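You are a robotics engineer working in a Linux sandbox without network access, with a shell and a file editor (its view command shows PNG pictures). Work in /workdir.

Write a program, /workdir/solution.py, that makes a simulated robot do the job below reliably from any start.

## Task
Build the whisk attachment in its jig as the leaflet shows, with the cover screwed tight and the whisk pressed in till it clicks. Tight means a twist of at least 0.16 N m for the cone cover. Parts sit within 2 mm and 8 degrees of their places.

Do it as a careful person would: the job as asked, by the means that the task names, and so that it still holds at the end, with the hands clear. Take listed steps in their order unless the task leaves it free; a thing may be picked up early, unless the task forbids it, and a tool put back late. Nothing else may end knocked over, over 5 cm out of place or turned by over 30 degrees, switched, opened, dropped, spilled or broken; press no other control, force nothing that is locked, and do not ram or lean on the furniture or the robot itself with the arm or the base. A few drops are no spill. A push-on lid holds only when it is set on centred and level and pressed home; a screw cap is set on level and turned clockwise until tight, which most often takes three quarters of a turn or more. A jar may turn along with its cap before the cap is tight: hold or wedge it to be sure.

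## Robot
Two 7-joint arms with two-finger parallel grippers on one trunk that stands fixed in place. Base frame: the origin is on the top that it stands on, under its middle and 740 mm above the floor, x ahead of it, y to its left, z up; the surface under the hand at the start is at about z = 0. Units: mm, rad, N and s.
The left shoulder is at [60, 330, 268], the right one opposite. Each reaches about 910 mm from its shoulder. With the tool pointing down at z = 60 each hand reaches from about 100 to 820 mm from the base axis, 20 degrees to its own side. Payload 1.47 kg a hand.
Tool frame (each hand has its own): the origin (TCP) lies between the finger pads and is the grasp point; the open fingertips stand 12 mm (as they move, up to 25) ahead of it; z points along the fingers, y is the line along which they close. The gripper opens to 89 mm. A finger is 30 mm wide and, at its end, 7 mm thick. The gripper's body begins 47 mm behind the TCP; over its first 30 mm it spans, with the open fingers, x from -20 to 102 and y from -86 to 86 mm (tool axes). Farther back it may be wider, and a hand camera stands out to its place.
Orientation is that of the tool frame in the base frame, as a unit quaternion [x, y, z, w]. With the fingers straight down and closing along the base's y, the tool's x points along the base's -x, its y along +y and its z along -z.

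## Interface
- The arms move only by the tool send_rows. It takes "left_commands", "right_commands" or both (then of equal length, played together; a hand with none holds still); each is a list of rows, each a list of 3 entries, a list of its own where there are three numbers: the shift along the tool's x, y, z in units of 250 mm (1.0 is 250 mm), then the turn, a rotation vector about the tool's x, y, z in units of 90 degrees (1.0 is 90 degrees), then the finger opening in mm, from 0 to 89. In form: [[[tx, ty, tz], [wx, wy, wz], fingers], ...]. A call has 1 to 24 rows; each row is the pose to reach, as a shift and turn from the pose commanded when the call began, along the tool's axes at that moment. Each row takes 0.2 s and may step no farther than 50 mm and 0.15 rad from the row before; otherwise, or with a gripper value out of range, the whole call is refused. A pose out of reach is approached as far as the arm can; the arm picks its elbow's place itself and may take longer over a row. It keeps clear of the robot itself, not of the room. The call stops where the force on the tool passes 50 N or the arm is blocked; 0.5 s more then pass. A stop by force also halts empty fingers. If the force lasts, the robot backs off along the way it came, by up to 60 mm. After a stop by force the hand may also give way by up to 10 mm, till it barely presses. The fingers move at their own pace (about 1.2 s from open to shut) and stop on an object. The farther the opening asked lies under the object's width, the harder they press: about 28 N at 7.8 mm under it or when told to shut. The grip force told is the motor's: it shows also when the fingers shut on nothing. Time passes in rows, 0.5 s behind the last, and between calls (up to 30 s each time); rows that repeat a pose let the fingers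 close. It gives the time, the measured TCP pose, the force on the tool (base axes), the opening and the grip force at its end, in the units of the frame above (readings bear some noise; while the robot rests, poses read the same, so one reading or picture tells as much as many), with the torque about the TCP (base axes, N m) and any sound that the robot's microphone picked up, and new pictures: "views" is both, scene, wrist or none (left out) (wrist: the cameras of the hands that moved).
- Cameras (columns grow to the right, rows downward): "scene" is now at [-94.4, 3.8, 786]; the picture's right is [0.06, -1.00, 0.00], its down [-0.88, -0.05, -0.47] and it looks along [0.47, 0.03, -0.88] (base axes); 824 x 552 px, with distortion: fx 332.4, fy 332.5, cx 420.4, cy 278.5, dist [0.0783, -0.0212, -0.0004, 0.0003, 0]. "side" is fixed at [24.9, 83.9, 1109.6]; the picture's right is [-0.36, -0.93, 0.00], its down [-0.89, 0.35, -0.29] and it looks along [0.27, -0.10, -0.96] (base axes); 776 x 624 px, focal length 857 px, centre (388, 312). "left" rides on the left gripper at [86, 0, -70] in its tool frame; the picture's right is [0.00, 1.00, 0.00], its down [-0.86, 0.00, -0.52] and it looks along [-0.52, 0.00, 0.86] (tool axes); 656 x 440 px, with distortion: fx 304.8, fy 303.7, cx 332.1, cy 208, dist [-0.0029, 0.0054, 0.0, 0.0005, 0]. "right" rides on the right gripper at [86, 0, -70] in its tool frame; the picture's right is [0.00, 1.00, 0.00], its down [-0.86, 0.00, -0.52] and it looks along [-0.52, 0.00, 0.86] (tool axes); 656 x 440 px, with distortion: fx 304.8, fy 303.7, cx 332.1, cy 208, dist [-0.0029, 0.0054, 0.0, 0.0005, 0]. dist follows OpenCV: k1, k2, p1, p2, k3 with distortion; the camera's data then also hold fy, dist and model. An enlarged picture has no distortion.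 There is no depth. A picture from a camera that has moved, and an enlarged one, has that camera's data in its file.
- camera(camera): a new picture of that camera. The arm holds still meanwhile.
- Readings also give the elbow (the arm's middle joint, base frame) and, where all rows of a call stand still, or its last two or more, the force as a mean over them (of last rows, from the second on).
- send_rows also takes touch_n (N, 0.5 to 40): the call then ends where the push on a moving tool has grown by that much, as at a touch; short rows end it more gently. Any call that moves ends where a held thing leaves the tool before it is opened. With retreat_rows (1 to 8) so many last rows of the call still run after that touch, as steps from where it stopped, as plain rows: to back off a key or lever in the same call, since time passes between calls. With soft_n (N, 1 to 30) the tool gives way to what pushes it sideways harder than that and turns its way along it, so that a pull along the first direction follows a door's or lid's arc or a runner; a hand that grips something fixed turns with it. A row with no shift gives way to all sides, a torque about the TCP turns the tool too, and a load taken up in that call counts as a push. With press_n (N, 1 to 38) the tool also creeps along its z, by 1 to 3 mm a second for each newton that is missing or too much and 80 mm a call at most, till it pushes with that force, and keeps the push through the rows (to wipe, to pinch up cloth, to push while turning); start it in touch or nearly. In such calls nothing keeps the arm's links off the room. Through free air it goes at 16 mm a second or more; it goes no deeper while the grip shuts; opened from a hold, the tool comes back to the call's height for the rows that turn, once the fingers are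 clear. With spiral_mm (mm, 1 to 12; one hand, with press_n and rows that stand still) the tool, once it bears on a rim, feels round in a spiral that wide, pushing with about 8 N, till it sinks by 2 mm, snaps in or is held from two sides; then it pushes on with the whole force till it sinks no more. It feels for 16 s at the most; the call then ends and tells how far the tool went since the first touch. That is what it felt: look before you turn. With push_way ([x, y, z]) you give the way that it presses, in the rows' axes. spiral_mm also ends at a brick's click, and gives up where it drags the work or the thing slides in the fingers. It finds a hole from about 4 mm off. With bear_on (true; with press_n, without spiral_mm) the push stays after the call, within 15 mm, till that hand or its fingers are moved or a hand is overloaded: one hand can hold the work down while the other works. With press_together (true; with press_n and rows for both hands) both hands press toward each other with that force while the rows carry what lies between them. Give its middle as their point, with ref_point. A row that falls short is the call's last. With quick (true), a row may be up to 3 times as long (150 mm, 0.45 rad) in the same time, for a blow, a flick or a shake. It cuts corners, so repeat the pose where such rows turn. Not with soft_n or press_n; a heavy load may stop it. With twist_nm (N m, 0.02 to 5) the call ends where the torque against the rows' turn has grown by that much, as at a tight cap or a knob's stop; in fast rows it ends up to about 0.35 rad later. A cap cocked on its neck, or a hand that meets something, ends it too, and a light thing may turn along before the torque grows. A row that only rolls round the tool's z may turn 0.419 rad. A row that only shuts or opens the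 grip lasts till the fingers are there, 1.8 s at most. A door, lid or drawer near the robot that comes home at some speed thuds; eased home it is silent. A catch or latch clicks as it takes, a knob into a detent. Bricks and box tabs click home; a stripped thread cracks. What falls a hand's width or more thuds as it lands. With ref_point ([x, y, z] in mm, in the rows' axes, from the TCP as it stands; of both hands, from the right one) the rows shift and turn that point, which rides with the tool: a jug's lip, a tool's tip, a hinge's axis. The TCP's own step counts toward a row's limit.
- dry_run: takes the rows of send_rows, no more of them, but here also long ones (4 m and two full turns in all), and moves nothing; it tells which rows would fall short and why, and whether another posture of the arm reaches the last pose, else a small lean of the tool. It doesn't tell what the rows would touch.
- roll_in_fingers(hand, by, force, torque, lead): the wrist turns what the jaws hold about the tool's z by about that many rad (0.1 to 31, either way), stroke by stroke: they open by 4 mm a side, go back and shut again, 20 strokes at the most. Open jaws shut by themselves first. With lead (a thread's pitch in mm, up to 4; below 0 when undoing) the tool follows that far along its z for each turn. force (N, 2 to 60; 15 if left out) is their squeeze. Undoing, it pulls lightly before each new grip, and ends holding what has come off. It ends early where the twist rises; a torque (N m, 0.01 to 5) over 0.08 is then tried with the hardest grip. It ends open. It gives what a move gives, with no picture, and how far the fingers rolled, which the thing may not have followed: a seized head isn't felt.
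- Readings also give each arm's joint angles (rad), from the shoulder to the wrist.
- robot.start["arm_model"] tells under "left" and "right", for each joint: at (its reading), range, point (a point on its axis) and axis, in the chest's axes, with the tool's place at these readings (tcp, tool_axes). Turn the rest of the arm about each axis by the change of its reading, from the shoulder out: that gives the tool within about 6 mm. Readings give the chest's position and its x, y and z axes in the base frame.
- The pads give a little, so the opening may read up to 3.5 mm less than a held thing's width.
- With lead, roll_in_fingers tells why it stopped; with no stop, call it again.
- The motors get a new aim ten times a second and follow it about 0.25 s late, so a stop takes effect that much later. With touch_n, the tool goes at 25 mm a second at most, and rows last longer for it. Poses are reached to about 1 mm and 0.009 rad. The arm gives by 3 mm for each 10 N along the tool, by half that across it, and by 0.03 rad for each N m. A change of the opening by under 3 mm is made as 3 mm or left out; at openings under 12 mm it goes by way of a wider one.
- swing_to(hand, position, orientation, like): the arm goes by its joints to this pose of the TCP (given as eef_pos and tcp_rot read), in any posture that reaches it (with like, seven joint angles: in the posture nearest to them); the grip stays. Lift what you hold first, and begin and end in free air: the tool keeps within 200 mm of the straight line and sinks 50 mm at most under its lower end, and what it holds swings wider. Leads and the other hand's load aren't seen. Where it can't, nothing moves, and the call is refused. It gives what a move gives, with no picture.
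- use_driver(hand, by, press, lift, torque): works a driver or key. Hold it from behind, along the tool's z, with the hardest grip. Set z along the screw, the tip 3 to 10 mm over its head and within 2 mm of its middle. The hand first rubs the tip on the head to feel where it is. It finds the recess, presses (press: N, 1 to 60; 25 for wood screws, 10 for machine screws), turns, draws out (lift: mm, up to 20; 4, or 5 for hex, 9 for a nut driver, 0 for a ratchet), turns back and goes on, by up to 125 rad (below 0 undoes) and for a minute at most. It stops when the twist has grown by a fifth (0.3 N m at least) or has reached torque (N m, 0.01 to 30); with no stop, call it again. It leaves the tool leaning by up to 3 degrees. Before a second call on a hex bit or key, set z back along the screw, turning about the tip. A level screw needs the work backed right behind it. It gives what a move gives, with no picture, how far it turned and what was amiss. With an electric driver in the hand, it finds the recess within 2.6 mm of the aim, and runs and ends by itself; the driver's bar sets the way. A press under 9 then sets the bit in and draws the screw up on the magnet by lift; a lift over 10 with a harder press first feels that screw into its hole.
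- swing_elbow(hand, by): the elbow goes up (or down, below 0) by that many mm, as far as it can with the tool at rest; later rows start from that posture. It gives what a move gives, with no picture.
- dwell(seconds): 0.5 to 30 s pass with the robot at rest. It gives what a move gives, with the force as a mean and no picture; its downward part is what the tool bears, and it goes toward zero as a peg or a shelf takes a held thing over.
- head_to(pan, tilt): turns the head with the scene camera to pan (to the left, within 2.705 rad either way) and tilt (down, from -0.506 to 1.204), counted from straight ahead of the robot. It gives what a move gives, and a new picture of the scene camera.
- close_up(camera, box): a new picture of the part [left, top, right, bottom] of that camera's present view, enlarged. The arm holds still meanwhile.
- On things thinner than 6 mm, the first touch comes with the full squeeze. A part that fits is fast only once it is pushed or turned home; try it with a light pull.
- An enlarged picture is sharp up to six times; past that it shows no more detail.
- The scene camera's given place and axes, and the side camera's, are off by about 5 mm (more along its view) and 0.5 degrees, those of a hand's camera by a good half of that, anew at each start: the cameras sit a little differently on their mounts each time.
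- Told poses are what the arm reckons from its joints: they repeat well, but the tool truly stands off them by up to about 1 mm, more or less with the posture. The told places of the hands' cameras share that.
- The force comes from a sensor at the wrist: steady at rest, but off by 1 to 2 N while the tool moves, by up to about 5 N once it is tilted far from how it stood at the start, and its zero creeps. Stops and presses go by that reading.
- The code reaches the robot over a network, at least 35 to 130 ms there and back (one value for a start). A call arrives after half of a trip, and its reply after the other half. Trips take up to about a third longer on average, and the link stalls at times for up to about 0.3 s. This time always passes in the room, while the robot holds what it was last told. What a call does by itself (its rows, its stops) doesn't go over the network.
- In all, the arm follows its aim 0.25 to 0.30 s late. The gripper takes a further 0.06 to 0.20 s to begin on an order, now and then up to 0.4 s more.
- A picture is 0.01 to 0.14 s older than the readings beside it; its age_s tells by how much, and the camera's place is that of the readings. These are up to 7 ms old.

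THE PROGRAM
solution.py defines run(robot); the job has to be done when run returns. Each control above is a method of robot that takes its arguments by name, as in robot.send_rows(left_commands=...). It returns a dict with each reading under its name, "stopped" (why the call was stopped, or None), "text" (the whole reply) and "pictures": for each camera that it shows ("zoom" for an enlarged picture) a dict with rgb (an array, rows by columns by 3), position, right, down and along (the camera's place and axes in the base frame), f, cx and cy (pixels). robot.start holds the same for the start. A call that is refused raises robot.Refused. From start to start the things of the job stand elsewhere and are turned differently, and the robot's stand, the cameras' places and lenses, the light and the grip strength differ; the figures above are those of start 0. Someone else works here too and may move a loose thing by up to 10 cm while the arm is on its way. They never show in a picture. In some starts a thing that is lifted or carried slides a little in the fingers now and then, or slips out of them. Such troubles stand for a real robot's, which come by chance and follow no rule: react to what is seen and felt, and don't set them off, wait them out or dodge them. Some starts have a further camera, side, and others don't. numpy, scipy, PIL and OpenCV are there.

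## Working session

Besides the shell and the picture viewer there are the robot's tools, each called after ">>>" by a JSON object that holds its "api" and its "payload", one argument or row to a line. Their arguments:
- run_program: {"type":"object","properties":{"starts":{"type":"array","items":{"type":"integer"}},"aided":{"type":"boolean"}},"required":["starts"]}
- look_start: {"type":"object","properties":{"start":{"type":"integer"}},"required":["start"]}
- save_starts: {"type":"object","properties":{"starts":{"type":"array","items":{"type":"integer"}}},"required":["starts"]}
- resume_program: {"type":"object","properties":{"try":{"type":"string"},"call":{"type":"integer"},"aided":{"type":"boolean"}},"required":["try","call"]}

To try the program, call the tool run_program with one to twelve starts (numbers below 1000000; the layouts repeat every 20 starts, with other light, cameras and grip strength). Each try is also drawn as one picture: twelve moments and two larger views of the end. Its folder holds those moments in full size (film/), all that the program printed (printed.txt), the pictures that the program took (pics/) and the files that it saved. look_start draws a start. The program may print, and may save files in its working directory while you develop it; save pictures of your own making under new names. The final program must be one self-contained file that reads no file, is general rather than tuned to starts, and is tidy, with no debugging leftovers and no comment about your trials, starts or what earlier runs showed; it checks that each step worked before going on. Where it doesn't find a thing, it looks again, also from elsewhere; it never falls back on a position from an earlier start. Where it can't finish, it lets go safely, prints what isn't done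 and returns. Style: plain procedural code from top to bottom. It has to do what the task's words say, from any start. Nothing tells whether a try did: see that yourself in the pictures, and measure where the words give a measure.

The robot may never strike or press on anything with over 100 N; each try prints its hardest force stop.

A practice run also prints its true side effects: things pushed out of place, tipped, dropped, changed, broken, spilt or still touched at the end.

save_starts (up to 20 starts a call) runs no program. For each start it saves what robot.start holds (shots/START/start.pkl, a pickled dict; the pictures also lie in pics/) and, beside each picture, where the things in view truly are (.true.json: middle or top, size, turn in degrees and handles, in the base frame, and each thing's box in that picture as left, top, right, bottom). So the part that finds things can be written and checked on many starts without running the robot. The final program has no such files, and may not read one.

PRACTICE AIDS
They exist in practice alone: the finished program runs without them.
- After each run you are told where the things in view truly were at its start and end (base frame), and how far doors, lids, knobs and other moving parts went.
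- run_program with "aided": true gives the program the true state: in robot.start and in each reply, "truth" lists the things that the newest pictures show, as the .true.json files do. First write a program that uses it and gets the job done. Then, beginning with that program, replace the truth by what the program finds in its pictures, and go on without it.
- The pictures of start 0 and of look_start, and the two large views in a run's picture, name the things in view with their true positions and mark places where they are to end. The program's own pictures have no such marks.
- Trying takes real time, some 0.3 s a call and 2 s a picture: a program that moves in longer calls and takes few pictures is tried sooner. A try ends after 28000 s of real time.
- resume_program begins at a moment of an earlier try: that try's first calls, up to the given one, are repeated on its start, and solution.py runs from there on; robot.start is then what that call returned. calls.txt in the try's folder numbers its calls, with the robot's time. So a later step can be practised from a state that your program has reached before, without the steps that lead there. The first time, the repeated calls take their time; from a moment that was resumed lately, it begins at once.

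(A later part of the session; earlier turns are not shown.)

```bash
cd /workdir; ls; ls dev dev/src; wc -l dev/src/*.py
```

```text
__pycache__
dev
log.txt
pics
runs
shots
solution.py
start0
tmp
dev:
build.py
cal0.py
cal1.py
debug.py
drops.py
e1.py
e2.py
e3.py
e4.py
ed.py
geo.py
kin.py
lg.sh
lib0.py
mock.py
mock_extra.py
mont.py
overview.py
prof.py
refine.py
refine2.py
replay.py
show.py
src
src_bak1
src_bak2
src_bak3
sv.py
t_scene.py
truth.py
vis0.py
wh.py
x1.py
x2.py
x3.py
x4.py
x5.py
x6.py
x7.py
x8.py
x9.py

dev/src:
10_models.py
20_vision.py
30_motion.py
40_room.py
50_find.py
60_steps.py
70_job.py
  261 dev/src/10_models.py
  186 dev/src/20_vision.py
  147 dev/src/30_motion.py
  178 dev/src/40_room.py
  418 dev/src/50_find.py
  551 dev/src/60_steps.py
  117 dev/src/70_job.py
 1858 total
```

```bash
cd /workdir; cat dev/src/10_models.py dev/src/20_vision.py
```

```text
"""Builds the whisk attachment in its jig, in the leaflet's order.

Units are mm, rad and N.  A part's pose is (position of the middle of its underside, rotation matrix).
A hand's pose is [x, y, z, yaw, lean]: at yaw 0 and lean 0 the fingers point down and the camera faces the robot.
"""
import itertools

import cv2
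import numpy as np
from scipy.spatial.transform import Rotation

TURN = 2 * np.pi
QUARTER = TURN / 4
UP = np.array([0.0, 0.0, 1.0])

# ---------------------------------------------------------------- the parts

PLATE_TOP = 8.0
PIN_CIRCLE = 13.2
PIN_SPOTS = [PIN_CIRCLE * np.array([np.cos(a), np.sin(a), 0]) for a in np.arange(3) * TURN / 3]


def toothed(count, flank, z):
    """Outline of a gear's face; flank lists (radius, half width) from root to tip."""
    side = [(r, -w / r) for r, w in flank] + [(r, w / r) for r, w in flank[::-1]]
    ring = [(r * np.cos(a + k * TURN / count), r * np.sin(a + k * TURN / count), z)
            for k in range(count) for r, a in side]
    return ring + ring[:1]


def hoop(centre, radius, z):
    return [(centre[0] + radius * np.cos(a), centre[1] + radius * np.sin(a), z) for a in np.linspace(0, TURN, 17)]


def ribs(radius, bottom, top):
    return [[(x, y, bottom), (x, y, top)] for x, y, _ in hoop((0, 0), radius, 0)[:-1]]


def lug(x):
    root = 28.2 * np.sign(x)
    return [[(root, 7, 10.4), (x, 7, 10.4), (x, -7, 10.4), (root, -7, 10.4)],
            [(x, 7, 10.4), (x, 7, 0), (x, -7, 0), (x, -7, 10.4)]]


def washer(bore, outer, height, inner_bevel, outer_bevel, foot):
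    return [(bore, foot), (outer, foot), (outer, height - outer_bevel), (outer - outer_bevel, height),
            (bore + inner_bevel, height), (bore, height - inner_bevel)]


GEAR_FLANK = [(5.35, 1.16), (6.45, 1.0), (7.72, 0.37)]
PIN = [(0, 7.4), (2, 7.4), (2, 21.25), (0.8, 22.5), (0, 22.5)]
WIRE_RADIUS = 0.6
WIRE = [(4.4, 50), (18.1, 99), (22.4, 118), (22.7, 128), (19.8, 139), (14.6, 149), (8.7, 155.5), (0, 158.5)]

# profile: (radius, height) round the section; rims: those of its corners that show as circles (all, if left out);
# sides: those of its edges that show as outlines; lines: further edges; fallen: all that, if it differs from the
# side; folds: turns that look alike (0: round); bulk: (radius, top) of stacked cylinders that hold it.
SHAPES = {
    "cup": dict(profile=[(6.75, 0.5), (28.9, 0.5), (28.9, 14.0), (26.2, 14.3), (26.2, 23), (25.4, 24), (24.1, 24),
                         (23.5, 23.4), (23.5, 20.6), (10.95, 20.6), (10.1, 19.8), (10.1, 15.7), (6.75, 15.7)],
                rims=[0, 1, 2, 5, 6, 8, 9, 10, 11, 12], sides=[1], lines=lug(32.4) + lug(-32.4), folds=2,
                bulk=[(33, 10.5), (29, 14), (26.3, 24)]),
    "bush": dict(profile=washer(5.22, 10, 9, 0.8, 0.8, 0.85), sides=[1], folds=0, bulk=[(10, 9)]),
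    "sun pinion": dict(profile=[(0, 0), (4.9, 0), (4.9, 15), (7.6, 15), (7.6, 19), (5.35, 19), (5.35, 29), (0, 29)],
                       rims=[1, 3], sides=[1, 3], lines=[toothed(12, GEAR_FLANK, 29)], folds=12,
                       fallen=dict(profile=[(0, 0), (4.9, 0), (4.9, 15), (7.6, 15), (7.6, 19), (7, 29), (0, 29)],
                                   sides=[1, 3], lines=ribs(7.2, 19, 29)), bulk=[(5, 15), (7.7, 29)]),
    "carrier": dict(profile=[(10.45, 0.4), (18.35, 0.4), (18.35, 7.1), (18.05, 7.4), (10.45, 7.4)], rims=[0, 1, 2, 4],
                    sides=[1], pins=True, folds=3, bulk=[(18.4, 7.4), (15.3, 22.5)]),
    "planet": dict(profile=[(2.25, 0), (5.35, 0), (5.35, 10.25), (2.25, 10.25)], rims=[3],
                   lines=[toothed(12, GEAR_FLANK, 10.25)], folds=12, bulk=[(7.7, 10.25)],
                   fallen=dict(profile=[(2.25, 0), (7.3, 0), (7.3, 10.25), (2.25, 10.25)], sides=[1],
                               lines=ribs(7.3, 0, 10.25))),
    "ring gear": dict(profile=[(21, 0), (23.35, 0), (23.35, 18), (21, 18)], rims=[1, 2], sides=[1],
                      lines=[toothed(36, [(18.6, 1.28), (19.8, 0.83), (21, 0.25)], 18)], folds=36,
                      fallen=dict(profile=[(19.5, 0), (23.35, 0), (23.35, 18), (19.5, 18)], sides=[1]),
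                      bulk=[(23.4, 18)]),
    "spindle": dict(profile=[(0, 0), (18.35, 0), (18.35, 7.2), (17.95, 7.6), (6, 7.6), (6, 39.6), (5, 40.6),
                             (4, 40.6), (2.8, 39.3), (2.8, 30), (0, 30)], sides=[1, 4],
                    lines=[hoop(spot, 2.4, 7.6) for spot in PIN_SPOTS], folds=3, bulk=[(18.4, 7.6), (6, 40.6)]),
    "spacer": dict(profile=[(6.3, 0), (9, 0), (9, 8), (7.05, 8), (6.3, 7.25)], sides=[1], folds=0, bulk=[(9, 8)]),
    "bearing": dict(profile=[(6.3, 0.4), (11, 0.4), (11, 7.5), (10.5, 8), (9.6, 8), (7.7, 8), (6.85, 8), (6.3, 7.45)],
                    sides=[1], folds=0, bulk=[(11, 8)]),
    "cover": dict(profile=[(6.55, 0), (29.2, 0), (29.2, 25.4), (15.4, 44.6), (14.4, 51.3), (13.4, 52.3), (6.55, 52.3)],
                  rims=[1, 2, 4, 5, 6], sides=[1, 2], folds=0, bulk=[(29.5, 29), (25, 38), (19, 52.3)]),
    "seal": dict(profile=washer(6.3, 10.5, 8, 0.72, 1.2, 0.75), sides=[1], folds=0, bulk=[(10.5, 8)]),
    "whisk": dict(profile=[(0, 0), (2.5, 0), (2.5, 10), (5.5, 10), (7, 11.5), (7, 43), (5, 45), (0, 45)],
                  rims=[1, 4, 5, 6], sides=[1, 4], wires=True, folds=8,
                  bulk=[(2.5, 10), (7, 58), (12, 78), (18, 99), (23.5, 145), (17, 159)]),
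}

# usual: how well its edges agree with a picture from afar, standing and fallen; colour: its brightness, redness and
# blueness against the bench; slants: the angles of its axis over level at which it can rest when it doesn't stand.
LOOKS = {
    "cup": dict(usual=(0.68, 0.6), colour=(-0.47, 0.04, 0.0), slants=[-QUARTER, 0]),
    "bush": dict(usual=(0.85, 0.7), colour=(0.1, 0.32, -0.53), slants=[0]),
    "sun pinion": dict(usual=(0.47, 0.45), colour=(0.3, 0.01, 0.0), slants=[-QUARTER, 0]),
    "carrier": dict(usual=(0.6, 0.55), colour=(0.13, 0.44, -0.42), slants=[-QUARTER, 0, -0.3]),
    "planet": dict(usual=(0.38, 0.5), colour=(0.66, 0.05, -0.08), slants=[0]),
    "ring gear": dict(usual=(0.6, 0.6), colour=(-0.26, -0.43, -0.03), slants=[0]),
    "spindle": dict(usual=(0.72, 0.6), colour=(0.6, 0.03, -0.01), slants=[-0.36]),
    "spacer": dict(usual=(0.82, 0.7), colour=(-0.04, -0.52, -0.55), slants=[0]),
    "bearing": dict(usual=(0.72, 0.6), colour=(0.0, 0.17, -0.03), slants=[0]),
    "cover": dict(usual=(0.77, 0.65), colour=(-0.78, 0.02, 0.02), slants=[-QUARTER, 0, -0.52]),
    "seal": dict(usual=(0.85, 0.7), colour=(-0.19, 0.85, -0.07), slants=[0]),
    "whisk": dict(usual=0.45),
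}

# width: across the fingers; hold: the fingertips' height on it when it stands; waists: (height, width) where it
# is taken when it doesn't; grip: the opening for a soft part; seat: its underside's height when fitted; release: that height when it
# is let go, where the fingers need room; thread: that height before it is screwed down.
HANDLING = {
    "cup": dict(width=52.5, hold=15.2, waists=[(7, 58)], seat=8),
    "bush": dict(width=20, hold=4.6, waists=[(4.5, 20)], seat=23.7, release=28.2),
    "sun pinion": dict(width=15, hold=20, waists=[(22, 15)], seat=17.7),
    "carrier": dict(width=36.7, hold=3.2, waists=[(4, 36.7)], seat=28.6, release=30.5),
    "planet": dict(width=14, hold=5.5, waists=[(5, 15)], seat=36.3, release=42.5),
    "ring gear": dict(width=46.7, hold=8, waists=[(9, 46.7)], seat=28.6),
    "spindle": dict(width=12, hold=22, waists=[(25, 12)], seat=46.6),
    "spacer": dict(width=18, hold=2, waists=[(4, 18)], seat=54.2),
    "bearing": dict(width=22, hold=2, waists=[(4, 22)], seat=62.2),
    "cover": dict(width=58.5, hold=11, waists=[(12, 58.5)], seat=23.6, thread=30),
    "seal": dict(width=21, grip=18.8, hold=2, waists=[(4, 21)], seat=75.9, release=82.5),
    "whisk": dict(width=14, waists=[(26, 14), (36, 14), (122, 43)], seat=76),
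}

PARTS = {name: dict(shape, **LOOKS[name], **HANDLING[name], radius=max(shape["bulk"])[0], height=shape["bulk"][-1][1])
         for name, shape in SHAPES.items()}

ORDER = ["cup", "bush", "sun pinion", "carrier", "planet", "planet", "planet", "ring gear", "spindle", "spacer",
         "bearing", "cover", "seal", "whisk"]


def first(pair):
    return pair[0]


def spin(angle):
    c, s = np.cos(angle), np.sin(angle)
    return np.array([[c, -s, 0], [s, c, 0], [0, 0, 1]])


def heading(rotation):
    return np.arctan2(rotation[1, 0] - rotation[0, 1], rotation[0, 0] + rotation[1, 1])


def tilt(rotation):
    return np.arccos(np.clip(rotation[2, 2], -1, 1))


def bearing_of(vector):
    return np.arctan2(vector[1], vector[0])


def lying(pose):
    return abs(pose[1][2, 2]) < 0.85


def askew(pose):
    return abs(pose[1][2, 2]) < 0.985


def upright(pose):
    return pose[1][2, 2] > 0.85


def along(pose, height):
    """The point so far up a thing's axis."""
    return pose[0] + height * pose[1][:, 2]


def middle_of(name, pose):
    return along(pose, PARTS[name]["height"] / 2)


def resting(name, spot, turn, slant):
    """The pose of a part that rests at spot's height with its middle over spot and its axis slant rad over level."""
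    part = PARTS[name]
    rotation = spin(turn) @ Rotation.from_rotvec([0, QUARTER - slant, 0]).as_matrix()
    tops = [top for _, top in part["bulk"]]
    lowest = min(z * np.sin(slant) - radius * np.cos(slant)
                 for (radius, top), bottom in zip(part["bulk"], [0] + tops) for z in (bottom, top))
    return np.r_[spot[:2] - part["height"] / 2 * rotation[:2, 2], spot[2] - lowest], rotation


def wrap(angle, period=TURN):
    return (angle + period / 2) % period - period / 2


def arc(radius, z, angles):
    c, s = np.cos(angles), np.sin(angles)
    return np.stack([radius * c, radius * s, z + 0 * c, -s, c, 0 * c], 1)


def stroke(a, b, spacing=1.2):
    a, b = np.array(a, float), np.array(b, float)
    length = np.linalg.norm(b - a)
    count = max(1, int(length / spacing))
    return np.c_[a + np.outer((np.arange(count) + 0.5) / count, b - a), np.tile((b - a) / length, (count, 1))]


def lathe_edges(profile, rims, sides, eye):
    """Points and tangents on the circles and outlines of a turned shape, seen from eye."""
    edges = [arc(r, z, np.linspace(0, TURN, int(16 + 4 * r), endpoint=False))
             for k, (r, z) in enumerate(profile) if r > 0 and (rims is None or k in rims)]
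    for (r0, z0), (r1, z1) in (profile[k:k + 2] for k in sides):
        graze = (r0 + (r1 - r0) * (eye[2] - z0) / (z1 - z0)) / np.hypot(eye[0], eye[1])
        if abs(graze) < 0.97:
            for angle in np.arctan2(eye[1], eye[0]) + np.arccos(graze) * np.array([-1, 1]):
                edges.append(stroke(spin(angle) @ [r0, 0, z0], spin(angle) @ [r1, 0, z1]))
    return np.vstack(edges)


def shaded(profile, points, eye):
    """Which of the points the turned shape hides from eye."""
    solid = np.zeros((700, 400), np.uint8)
    cv2.fillPoly(solid, [np.int32(np.round(np.array(profile) * 10 + [0, 10]))], 1)
    solid = cv2.erode(solid, np.ones((3, 3)))
    way = (eye - points) / np.linalg.norm(eye - points, axis=1, keepdims=True)
    path = points[:, None] + np.r_[0.5:4:0.3, 4:100:1.3][:, None] * way[:, None]
    rows = np.clip(path[..., 2] * 10 + 10.5, 0, 699).astype(int)
    columns = np.clip(np.hypot(path[..., 0], path[..., 1]) * 10 + 0.5, 0, 399).astype(int)
    return solid[rows, columns].any(1)


def jig_edges(eye):
    angles = np.radians(np.r_[-70:71:2.5, 110:251:2.5])
    facing = np.cos(angles) * eye[0] + np.sin(angles) * eye[1]
    corners = [(47.45 * x, 61.45 * y, 0) for x, y in ((1, 1), (-1, 1), (-1, -1), (1, -1), (1, 1))]
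    return np.vstack([arc(36.9, 8, angles[facing <= 36.9]), arc(36.9, 0, angles[facing > 36.9]),
                      arc(29.4, 0, angles[facing < 29.4]), arc(29.4, 7.6, angles[facing >= 29.4])]
                     + [stroke(a, b, 3) for a, b in zip(corners, corners[1:])])


def wire_edges(eye):
    wire = np.vstack([stroke((r0, 0, z0), (r1, 0, z1), 5) for (r0, z0), (r1, z1) in zip(WIRE, WIRE[1:])])
    wires = np.vstack([(wire.reshape(-1, 3) @ spin(k * TURN / 8).T).reshape(-1, 6) for k in range(8)])
    aside = np.cross(wires[:, 3:], eye - wires[:, :3])
    aside = np.c_[WIRE_RADIUS * aside / np.linalg.norm(aside, axis=1, keepdims=True), 0 * aside]
    return np.vstack([wires + aside, wires - aside])


def part_edges(name, eye, fallen):
    """Points and tangents on the edges of a thing that show from eye, all in the thing's own frame."""
    if name == "jig":
        return jig_edges(eye)
    part = PARTS[name]
    part = part.get("fallen", part) if fallen else part
    edges = [lathe_edges(part["profile"], part.get("rims"), part.get("sides", []), eye)]
    edges += [stroke(a, b) for line in part.get("lines", []) for a, b in zip(line, line[1:])]
    solids = [(part["profile"], np.zeros(3))]
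    if part.get("pins"):
        edges += [lathe_edges(PIN, [2, 3], [1], eye - spot) + np.r_[spot, 0, 0, 0] for spot in PIN_SPOTS]
        solids += [(PIN, spot) for spot in PIN_SPOTS]
    if part.get("wires"):
        edges.append(wire_edges(eye))
    edges = np.vstack(edges)
    for profile, spot in solids:
        edges = edges[~shaded(profile, edges[:, :3] - spot, eye - spot)]
    return edges


# ---------------------------------------------------------------- measuring in pictures


def make_view(picture, position=None):
    """A picture with its camera: axes holds right, down and along as columns."""
    u, _, v = np.linalg.svd(np.stack([picture["right"], picture["down"], picture["along"]], 1))
    image = cv2.GaussianBlur(16 * np.sqrt(picture["rgb"].astype(np.float32) + 4), (0, 0), 1.0)
    grain = np.median(np.linalg.norm(image[::3, 1:] - image[::3, :-1], axis=2))
    return dict(rgb=picture["rgb"], image=image, grain=max(grain, 0.5), axes=u @ v,
                eye=np.array(picture["position"] if position is None else position, float),
                focal=np.array([picture["f"], picture.get("fy", picture["f"])]),
                centre=np.array([picture["cx"], picture["cy"]]) - 0.5)


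def remounted(view, error):
    """The view with its camera shifted and turned by error, given in the camera's axes."""
    return dict(view, eye=view["eye"] + view["axes"] @ error[:3],
                axes=view["axes"] @ Rotation.from_rotvec(error[3:]).as_matrix())


def project(view, points):
    local = (np.asarray(points, float) - view["eye"]) @ view["axes"]
    return view["centre"] + view["focal"] * local[..., :2] / np.maximum(local[..., 2:], 1)


def on_plane(view, pixels, z):
    flat = (np.asarray(pixels, float) - view["centre"]) / view["focal"]
    way = np.concatenate([flat, np.ones_like(flat[..., :1])], -1) @ view["axes"].T
    return view["eye"] + way * (z - view["eye"][2]) / np.minimum(way[..., 2:], -1e-3)


def pixels_per_mm(view, point):
    return view["focal"][0] / ((point - view["eye"]) @ view["axes"][:, 2])


def within(view, pixels, margin=3):
    return ((pixels > margin) & (pixels < np.array(view["rgb"].shape[1::-1]) - 1 - margin)).all(-1)


def sample(image, pixels):
    pixels = pixels.astype(np.float32)
    return cv2.remap(image, pixels[..., 0], pixels[..., 1], cv2.INTER_LINEAR, borderMode=cv2.BORDER_REPLICATE)


def seen_edges(view, name, pose):
    """The thing's edges, in its own frame, that lie in the picture and aren't hidden by fingers or other parts."""
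    position, rotation = pose
    edges = part_edges(name, (view["eye"] - position) @ rotation, not upright(pose))
    points = edges[:, :3] @ rotation.T + position
    pixels = project(view, points)
    keep = within(view, pixels)
    for hull, origin, outward in view.get("fingers", []):
        covered = np.array([cv2.pointPolygonTest(hull, tuple(pixel), False) > 0 for pixel in pixels.tolist()], bool)
        keep &= ~(covered & ((points - origin) @ outward > 0.5))
    for other, (origin, axes) in view.get("solids", []):
        keep &= ~shaded(PARTS[other]["profile"], (points - origin) @ axes, (view["eye"] - origin) @ axes)
    return edges[keep]


def edge_normals(view, edges, pose):
    position, rotation = pose
    points = edges[:, :3] @ rotation.T + position
    pixels = project(view, points)
    along = project(view, points + 0.05 * edges[:, 3:] @ rotation.T) - pixels
    along /= np.linalg.norm(along, axis=1, keepdims=True) + 1e-9
    return pixels, along[:, ::-1] * [-1, 1]


def snap(view, edges, pose, reach):
    """For each edge point: the picture's edge near it (within reach pixels), its normal and a weight."""
    pixels, normals = edge_normals(view, edges, pose)
    steps = np.arange(-np.ceil(reach) - 1, np.ceil(reach) + 1.1, 0.5)
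    line = pixels[:, None] + steps[:, None] * normals[:, None]
    aside = 1.5 * normals[:, None, ::-1] * [-1, 1]
    shades = sum(sample(view["image"], line + k * aside) for k in (-1, 0, 1)) / 3
    slope = np.linalg.norm(shades[:, 2:] - shades[:, :-2], axis=2)
    inner, steps = slope[:, 1:-1], steps[2:-2]
    merit = np.sqrt(inner) * (inner >= slope[:, 2:]) * (inner >= slope[:, :-2]) * np.exp(-(steps / reach) ** 2)
    rows, best = np.arange(len(pixels)), merit.argmax(1)
    a, b, c = slope[rows, best], slope[rows, best + 1], slope[rows, best + 2]
    offset = np.clip(steps[best] + 0.25 * (a - c) / np.minimum(a - 2 * b + c, -1e-6), -reach - 1, reach + 1)
    weight = np.clip((b - 1.3 * view["grain"]) / (3 + 2 * view["grain"]), 0, 1) * (merit.max(1) > 0)
    return pixels + offset[:, None] * normals, normals, weight


def solve(misses, start, slack, guess, soft):
    """One robust Gauss-Newton step from guess; each unknown is tied to start within its slack."""
    now = misses(guess)
    jacobian = np.stack([(misses(guess + 1e-4 * unit) - now) / 1e-4 for unit in np.eye(len(guess))], 1)
    tie = (3 * soft / np.asarray(slack, float)) ** 2
    step = np.zeros(len(guess))
    for _ in range(5):
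        weighted = jacobian.T / (1 + ((now + jacobian @ step) / soft) ** 2)
        step = -np.linalg.solve(weighted @ jacobian + np.diag(tie), weighted @ now + tie * (guess - start))
    return guess + step


def nudged(pose, change, pivot):
    """The pose shifted by change[:3] and turned by change[3:] about the point pivot mm up its axis."""
    position, rotation = pose
    turned = Rotation.from_rotvec(change[3:]).as_matrix() @ rotation
    return position + change[:3] + pivot * (rotation[:, 2] - turned[:, 2]), turned


def fit(view, name, pose, rise=0.3, lean=0.002, reach=1.0):
    """Lays the thing's edges on the picture's.  rise and lean say how far its height and tilt may be off, reach
    how far (mm) its edges.  Gives the pose and the share of its edges that were found."""
    part = PARTS.get(name, dict(height=0, folds=2))
    slack = [5, 5, rise, lean, lean, 0.3 if part["folds"] or lying(pose) else 1e-4]
    pivot, change, share = min(part["height"], 45) * 0.7, np.zeros(6), 0.0
    for pixels in np.geomspace(max(3, reach * pixels_per_mm(view, pose[0])), 2, 6).tolist() + [2]:
        edges = seen_edges(view, name, nudged(pose, change, pivot))
        if len(edges) < 25:
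            return pose, 0.0
        found, normals, weight = snap(view, edges, nudged(pose, change, pivot), pixels)

        def misses(trial):
            position, rotation = nudged(pose, trial, pivot)
            return ((project(view, edges[:, :3] @ rotation.T + position) - found) * normals).sum(1)

        change = solve(lambda trial: weight * misses(trial), np.zeros(6), slack, change, pixels / 4)
        share = np.mean(np.minimum(2 * weight, 1) * (np.abs(misses(change)) < 1.2))
    return nudged(pose, change, pivot), share


def doubled(ways):
    """The vectors at twice their angles, so that opposite ones agree."""
    return np.stack([ways[..., 0] ** 2 - ways[..., 1] ** 2, 2 * ways[..., 0] * ways[..., 1]], -1)


def edge_field(view, scale):
    """The picture's edges at a reduced scale, each as a vector at twice its angle and of length up to 1."""
    key = round(scale, 1)
    fields = view.setdefault("fields", {})
    if key not in fields:
        image = cv2.resize(view["image"], None, fx=key, fy=key, interpolation=cv2.INTER_AREA)
        gx, gy = cv2.Scharr(image, -1, 1, 0) / 32, cv2.Scharr(image, -1, 0, 1) / 32
        field = np.dstack([(gx * gx - gy * gy).sum(2), (2 * gx * gy).sum(2)])
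        energy = (gx * gx + gy * gy).sum(2)
        fields[key] = cv2.GaussianBlur(field / (energy + 9 + 4 * np.median(energy))[..., None], (0, 0), 0.6)
    return fields[key], key


def match(view, name, pose, radius, fineness=3.0):
    """Slides the thing level by up to radius mm to where its edges agree best with the picture: (score, pose)."""
    position, rotation = pose
    edges = seen_edges(view, name, pose)
    if len(edges) < 25:
        return 0.0, pose
    middle = position + rotation @ edges[:, :3].mean(0)
    field, scale = edge_field(view, np.clip(fineness / pixels_per_mm(view, middle), 0.2, 1))
    pixels, normals = edge_normals(view, edges, pose)
    cells = np.round((pixels + 0.5) * scale - 0.5).astype(int)
    low, room = cells.min(0), int(radius * pixels_per_mm(view, middle) * scale) + 1
    template = np.zeros(tuple(cells.max(0) - low + 1)[::-1] + (2,), np.float32)
    np.add.at(template, (cells[:, 1] - low[1], cells[:, 0] - low[0]), doubled(normals) / len(edges))
    shift = np.float32([[1, 0, room - low[0]], [0, 1, room - low[1]]])
    window = cv2.warpAffine(field, shift, (template.shape[1] + 2 * room, template.shape[0] + 2 * room))
    _, score, _, best = cv2.minMaxLoc(cv2.matchTemplate(window, template, cv2.TM_CCORR))
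    moved = on_plane(view, project(view, middle) + (np.array(best) - room) / scale, middle[2])
    return score, (position + moved - middle, rotation)


def agreement(view, name, pose):
    """For each edge point in sight, from -1 to 1: how plainly the picture has an edge there that runs its way."""
    pixels, normals = edge_normals(view, seen_edges(view, name, pose), pose)
    field, scale = edge_field(view, np.clip(3 / pixels_per_mm(view, pose[0]), 0.2, 1))
    return (sample(field, (pixels[None] + 0.5) * scale - 0.5)[0] * doubled(normals)).sum(1)


def turned_round(pose, folds, count):
    """The pose, and that many in all that differ from it by a turn about its axis."""
    return [(pose[0], pose[1] @ spin(TURN / folds * k / count)) for k in range(count)] if folds else [pose]


def locate(view, name, pose, radius, rise=0.3, lean=0.002):
    """Finds the thing within radius mm of the pose, however it is turned: (pose, share of its edges found)."""
    folds = PARTS[name]["folds"] if name in PARTS else 0
    for reach in (radius, 2.0) if radius > 4 else (radius,):
        _, pose = max((match(view, name, turned, reach) for turned in turned_round(pose, folds, 6)), key=first)
    pose, share = fit(view, name, pose, rise, lean, 0.7)
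    if folds in (2, 3) and share > 0.3:
        pose = max(turned_round(pose, folds, 45), key=lambda turned: np.sum(agreement(view, name, turned) - 0.25))
        pose, share = fit(view, name, pose, rise, lean, 0.7)
    return pose, share
```

```bash
cd /workdir; cat dev/src/30_motion.py dev/src/40_room.py
```

```text
# ---------------------------------------------------------------- moving

SIDE = {"left": 1, "right": -1}
OTHER = {"left": "right", "right": "left"}
SHOULDER = {hand: np.array([60.0, 330.0 * side]) for hand, side in SIDE.items()}
WRIST_BACK = 247.0
CAMERA_SPOT = np.array([86.0, 0.0, -70.0])
OPEN, SHUT = 89.0, 0.0

# What the program knows: the last readings; for each hand its commanded pose and opening, its camera's error,
# the jig as it sees it and what it holds; the loose things on the bench; the parts fitted so far.
state = {}


class Trouble(Exception):
    """A step went wrong and may be tried again."""


def tool_axes(pose):
    c, s = np.cos(pose[4]), np.sin(pose[4])
    return spin(pose[3]) @ np.array([[-c, 0, -s], [0, 1, 0], [s, 0, -c]])


def tip_reach(opening):
    """How far the fingertips stand ahead of the TCP."""
    return np.sqrt(55 ** 2 - (opening / 2 - 9) ** 2) - 29.8


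def reading(hand, name):
    return np.array(state["readings"][f"{hand}_{name}"], float)


def measured_frame(hand):
    return reading(hand, "eef_pos"), Rotation.from_quat(reading(hand, "tcp_rot")).as_matrix()


def here(hand):
    """The hand's measured pose, its yaw counted on past whole turns."""
    position, axes = measured_frame(hand)
    yaw = state[hand]["yaw"] + wrap(np.arctan2(-axes[0, 1], axes[1, 1]) - state[hand]["yaw"])
    return np.r_[position, yaw, np.arctan2(axes[2, 0], -axes[2, 2])]


def rows_for(hand, poses, opening):
    (position, axes), rows, last = measured_frame(hand), [], np.zeros(3)
    for pose in poses:
        turn = Rotation.from_matrix(axes.T @ tool_axes(pose)).as_rotvec()
        last = turn * (1 - TURN / np.linalg.norm(turn)) if np.linalg.norm(turn - last) > np.pi else turn
        rows.append([((pose[:3] - position) @ axes / 250).tolist(), (last / QUARTER).tolist(), float(opening)])
    return rows


def send(robot, hand, rows, **options):
    """Plays the rows and gives why they were stopped, if they were.  Watches over what the hand holds."""
    before = reading(hand, "eef_pos")
    state["readings"] = robot.send_rows(**{f"{hand}_commands": rows}, **options)
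    state[hand].update(opening=rows[-1][2], yaw=here(hand)[3])
    stopped, held, width = state["readings"]["stopped"], state[hand]["held"], reading(hand, "width")
    if held and ("left the tool" in (stopped or "") or width < 1.5):
        way = reading(hand, "eef_pos") - before
        state["last had"][held["name"]] = before + way * max(0.5, 1 - 60 / (np.linalg.norm(way) + 1))
        state[hand]["held"] = None
        raise Trouble(f"the {held['name']} slipped out of the fingers")
    if held and width < held["width"] - 4:
        held.update(width=width, pose=(held["pose"][0] - 15 * UP @ measured_frame(hand)[1], held["pose"][1]))
        raise Trouble(f"the {held['name']} slid in the fingers")
    return stopped


def path(start, goals, step):
    poses = []
    for goal in goals:
        change = np.array(goal, float) - start
        count = int(np.ceil(max(np.linalg.norm(change[:3]) / step, np.hypot(change[3], change[4]) / 0.135, 1)))
        poses += [start + change * (k + 1) / count for k in range(count)]
        start = poses[-1]
    return poses


def move(robot, hand, goals, opening=None, step=42.0, rest=0, **options):
    """Goes through the goals in straight lines and rests for some rows.  Gives why it was stopped, if it was."""
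    opening = state[hand]["opening"] if opening is None else opening
    poses = path(here(hand), goals, step)
    poses += poses[-1:] * rest
    for first in range(0, len(poses), 22):
        stopped = send(robot, hand, rows_for(hand, poses[first:first + 22], opening), **options)
        if stopped:
            return stopped
    return None


def roll(robot, hand, angle, rate, opening, **options):
    """Turns the hand clockwise about its own axis, rate rad a row.  Gives why it was stopped, if it was."""
    count = int(np.ceil(abs(angle) / rate))
    state[hand]["yaw"] = here(hand)[3] - angle / 2
    turns = np.linspace(0, angle / QUARTER, count + 1)[1:]
    return send(robot, hand, [[[0, 0, 0], [0, 0, turn], float(opening)] for turn in turns.tolist()], **options)


def raised(pose, by):
    return pose + [0, 0, by, 0, 0]


def still(opening, count=2):
    return [[[0, 0, 0], [0, 0, 0], float(opening)]] * count


def azimuth(hand, point):
    return bearing_of(point[:2] - SHOULDER[hand])


def easy_yaw(hand, point):
    return azimuth(hand, point) + SIDE[hand] * np.radians(75)


def nearer_hand(point):
    return "left" if point[1] > 0 else "right"


def wrist_yaws(hand, point, yaw, period):
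    """The yaws, equal to yaw but for whole periods, that the wrist allows over the point."""
    middle = azimuth(hand, point) + SIDE[hand] * np.radians(168)
    yaws = middle + wrap(yaw - middle, period) + period * np.arange(-40, 41)
    return yaws[np.abs(yaws - middle) <= np.radians(158)]


def hand_view(robot, hand, point, half):
    """An enlarged picture from the hand's camera of the space half mm round the point."""
    arm = state[hand]
    pose = here(hand)
    axes = tool_axes(pose)
    eye = pose[:3] + axes @ CAMERA_SPOT
    nominal = dict(eye=eye, axes=axes @ [[0, -0.855, -0.518], [1, 0, 0], [0, -0.518, 0.855]], **arm["lens"])
    nominal = remounted(nominal, arm["mount"])
    size = arm["size"] * np.clip(2 * half * pixels_per_mm(nominal, point) / arm["size"][1], 1 / 5.5, 1)
    corner = np.clip(project(nominal, point) - size / 2, 0, arm["size"] - size)
    picture = robot.close_up(camera=hand, box=np.r_[corner, corner + size].tolist())["pictures"]["zoom"]
    view = remounted(make_view(picture, eye), arm["mount"])
    gap, tip = reading(hand, "width") / 2, tip_reach(reading(hand, "width"))
    view["fingers"] = []
    for side in (-1, 1):
        corners = np.array([(x, side * y, z) for x in (-16, 16)
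                            for y, z in ((gap, tip + 1), (gap + 9, tip + 1), (gap, -30), (gap + 25, -30))])
        hull = cv2.convexHull(project(view, pose[:3] + corners @ axes.T).astype(np.float32))
        view["fingers"].append((hull, pose[:3] + side * gap * axes[:, 1], side * axes[:, 1]))
    return view


# ---------------------------------------------------------------- keeping clear of things

# Joint angles for the parked hand: with the elbow out of the head camera's view, and ready for work.
FOLDED = [0.9, -1.0, -0.75, 2.2, -0.65, 1.75, -1.6]
READY = [-0.45, -0.62, 0, 2.33, 0, 1.43, -2.29]
BODY_POINTS = np.array([(x, y, -47) for x in (-20, 0, 20) for y in np.linspace(-66, 66, 11)]
                       + [(x, y, -47) for x in np.linspace(36, 102, 6) for y in np.linspace(-36, 36, 7)]
                       + [(42 * np.cos(a), 64 * np.sin(a), z) for a in np.arange(16) * TURN / 16
                          for z in (-77, -165, -260)])


def discs(name, pose):
    """Rows of (x, y, radius, top): upright cylinders that together hold the thing."""
    slant, bottom, rows = np.sin(tilt(pose[1])), 0.0, []
    for radius, top in PARTS[name]["bulk"]:
        for height in np.linspace(bottom, top, 2 + int((top - bottom) * slant / 8)):
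            point = along(pose, height)
            rows.append([point[0], point[1], radius, point[2] + radius * slant])
        bottom = top
    return np.array(rows)


def slab(pose, length, width, top):
    spots = np.array([(x, y, 0) for x in np.linspace(-1, 1, int(length / 12)) * (length / 2 - 7)
                      for y in np.linspace(-1, 1, int(width / 12)) * (width / 2 - 7)]) @ pose[1].T + pose[0]
    return np.c_[spots[:, :2], np.tile([9, top], (len(spots), 1))]


def jig_discs(jig):
    nuts = [[*(jig[0] + jig[1] @ [37 * x, 51 * y, 0])[:2], 6, PLATE_TOP + 4] for x in (-1, 1) for y in (-1, 1)]
    return np.vstack([slab(jig, 95, 123, PLATE_TOP), [[*jig[0][:2], 37, PLATE_TOP + 8]], nuts])


def obstacles(but=None):
    """Everything on the bench as discs, but for the given thing."""
    things = [thing for thing in state["loose"] + state["fitted"] if thing is not but]
    return np.vstack([state["furniture"]] + [discs(thing["name"], thing["pose"]) for thing in things])


def tall_furniture():
    return state["furniture"][state["furniture"][:, 3] > 60]


def floor_at(spot, blocks):
    """The point on the bench, or on top of the discs that stand there, at this spot."""
    return np.r_[spot[:2], blocks[gaps(spot[None], blocks)[0] < 0, 3].max(initial=0)]


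def stack_top():
    return max([PLATE_TOP + 8] + [discs(thing["name"], thing["pose"])[:, 3].max() for thing in state["fitted"]])


def finger_points(opening):
    gap, tip = opening / 2, tip_reach(opening)
    return np.array([(x, side * (gap + out), tip - back) for x in np.linspace(-15, 15, 5) for side in (-1, 1)
                     for out, back in ((0, 0), (7, 0), (13, 10), (14, 25), (15, 42), (25, 52), (36, 62))])


def hand_points(pose, opening, held=None):
    """Points on the outside of the hand at this pose, and of what it holds."""
    points = [finger_points(opening), BODY_POINTS]
    if held:
        (position, rotation), bottom = held["pose"], 0.0
        for radius, top in PARTS[held["name"]]["bulk"]:
            angles = np.linspace(0, TURN, int(8 + radius / 2), endpoint=False)
            for r, z in ((radius, bottom), (radius, (bottom + top) / 2), (radius, top), (radius / 2, bottom)):
                points.append(arc(r, z, angles)[:, :3] @ rotation.T + position)
            bottom = top
    return np.vstack(points) @ tool_axes(pose).T + pose[:3]


def gaps(points, blocks):
    """Level distances from each point to each disc."""
    return np.hypot(points[:, :1] - blocks[:, 0], points[:, 1:2] - blocks[:, 1]) - blocks[:, 2]


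def apart(some, others):
    """The least level distance between two sets of discs."""
    return (gaps(some, others) - some[:, 2:3]).min(initial=999)


def clearance(points, blocks):
    """The least level distance from the points to a disc that reaches up to them."""
    return np.where(points[:, 2:] < blocks[:, 3] + 1, gaps(points, blocks), 99).min(initial=99)


def lift_needed(points, blocks, margin):
    """How far the points must rise to pass over the bench and all discs within margin of them."""
    return np.where(gaps(points, blocks) < margin, blocks[:, 3] - points[:, 2:], -999).max(initial=-points[:, 2].min())


def lifted_clear(hand, pose, opening, by):
    """The pose, raised if need be till the hand and what it holds are so far over the things near them."""
    return raised(pose, max(0, lift_needed(hand_points(pose, opening, state[hand]["held"]), obstacles(), 10) + by))


def wrist_spot(pose):
    return pose[:2] - WRIST_BACK * tool_axes(pose)[:2, 2]


def trunk_room(points):
    """The least level distance from the points to the robot's mast and the feet of its arms."""
    return gaps(points, np.array([[0, 0, 30], *([*base, 63] for base in SHOULDER.values())])).min()


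def arm_room(hand, pose):
    """Roughly how far (mm) the pose lies inside what the arm can do; below 0 it is outside."""
    wrist = wrist_spot(pose)
    stretch = np.linalg.norm(wrist - SHOULDER[hand])
    return min(stretch - 195, 725 - stretch - 0.6 * max(pose[2] - 100, 0), np.linalg.norm(wrist) - 75,
               np.linalg.norm(wrist - SHOULDER[OTHER[hand]]) - 135, trunk_room(hand_points(pose, 40)))


def route(hand, goal, step, delay=0.0):
    """Poses from here to the goal, with the wrist on a curve round the shoulder.  The hand does its turning with the
    fingers down, and begins it after the share delay of the way (below 0: ends it that much early)."""
    ends = (here(hand), goal)
    radii = [np.linalg.norm(wrist_spot(pose) - SHOULDER[hand]) for pose in ends]
    angles = [azimuth(hand, wrist_spot(pose)) for pose in ends]
    turns = np.array([[pose[3] - angle, pose[4]] for pose, angle in zip(ends, angles)])
    if np.ptp(turns[:, 0]) > 0.5:
        turns = np.array([turns[0], turns[0] * [1, 0], turns[1] * [1, 0], turns[1]])
    turned = np.r_[0, np.linalg.norm(np.diff(turns, axis=0), axis=1).cumsum()]
    length = np.hypot(np.ptp(radii), max(radii) * np.ptp(angles))
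    count = int(max(length / step, turned[-1] / 0.125 / (1 - abs(delay)))) + 1
    progress = (np.linspace(0, 1, count + 1) - max(delay, 0)) / (1 - abs(delay)) * turned[-1]
    radii, angles, poses = (np.linspace(*pair, count + 1) for pair in (radii, angles, ends))
    poses[:, 3], poses[:, 4] = np.interp(progress, turned, turns[:, 0]) + angles, np.interp(progress, turned, turns[:, 1])
    for pose, radius, angle in zip(poses, radii, angles):
        pose[:2] += SHOULDER[hand] + radius * spin(angle)[:2, 0] - wrist_spot(pose)
    return poses


def travel(robot, hand, goal, opening=None, rest=2):
    """Takes the hand to the goal over whatever stands between: high and brisk when empty, low when it carries."""
    held, blocks = state[hand]["held"], obstacles()
    width = reading(hand, "width") if held else max(reading(hand, "width"), opening or 0)
    poses = max((route(hand, goal, 30 if held else 40, delay) for delay in (0, 0.5, -0.5)),
                key=lambda poses: min(20, *(trunk_room(hand_points(pose, width, held)) for pose in poses)))
    floor = np.array([pose[2] + lift_needed(hand_points(pose, width, held), blocks, 14) for pose in poses])
    floor = floor + 12 if held else np.maximum(floor + 25, 105)
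    floor = np.array([floor[max(k - 1, 0):k + 2].max() for k in range(len(floor))])
    steps = np.arange(len(poses))
    lowest = np.maximum(poses[0, 2] - 14 * steps, goal[2] - 22 * steps[::-1]) if held else poses[:, 2]
    poses[:, 2] = np.maximum(floor, lowest)
    stopped = move(robot, hand, [*poses, goal], opening, rest=rest, step=46)
    if stopped:
        raise Trouble(stopped)
    if np.abs((here(hand) - goal) * [1, 1, 1, 100, 100]).max() > 1.5:
        move(robot, hand, [goal], rest=rest)
    if np.abs((here(hand) - goal) * [1, 1, 1, 100, 100]).max() > 4:
        state[hand]["out of reach"].append(goal)
        raise Trouble("the arm didn't get to its place")


def in_reach(robot, hand, goal, opening):
    """Asks the robot whether the arm gets to the goal and the space over it, unless that is plain."""
    if any(np.abs((goal - pose) * [1, 1, 0, 50, 50]).max() < 4 for pose in state[hand]["out of reach"]):
        return False
    if arm_room(hand, goal) > 70 and abs(goal[4]) < 0.1:
        return True
    poses = route(hand, raised(goal, 70), 60)
    poses = [*poses[np.unique(np.linspace(1, len(poses) - 1, 16).astype(int))], raised(goal, 35), goal]
    short = "short" in robot.dry_run(**{f"{hand}_commands": rows_for(hand, poses, opening)})["text"]
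    state[hand]["out of reach"] += [goal] * short
    return not short


def park(robot, hand, posture=None):
    """Takes the empty hand up and aside and, if one is given, the arm into that posture."""
    goal = np.array([330, 460 * SIDE[hand], 320, 1.3 * SIDE[hand], 0])
    if np.linalg.norm(here(hand)[:3] - goal[:3]) > 20:
        travel(robot, hand, goal, rest=0)
    if posture and np.abs(reading(hand, "joint angles") - posture)[:3].max() > 0.3:
        turn = Rotation.from_matrix(tool_axes(goal)).as_quat().tolist()
        state["readings"] = robot.swing_to(hand=hand, position=goal[:3].tolist(), orientation=turn, like=posture)
```

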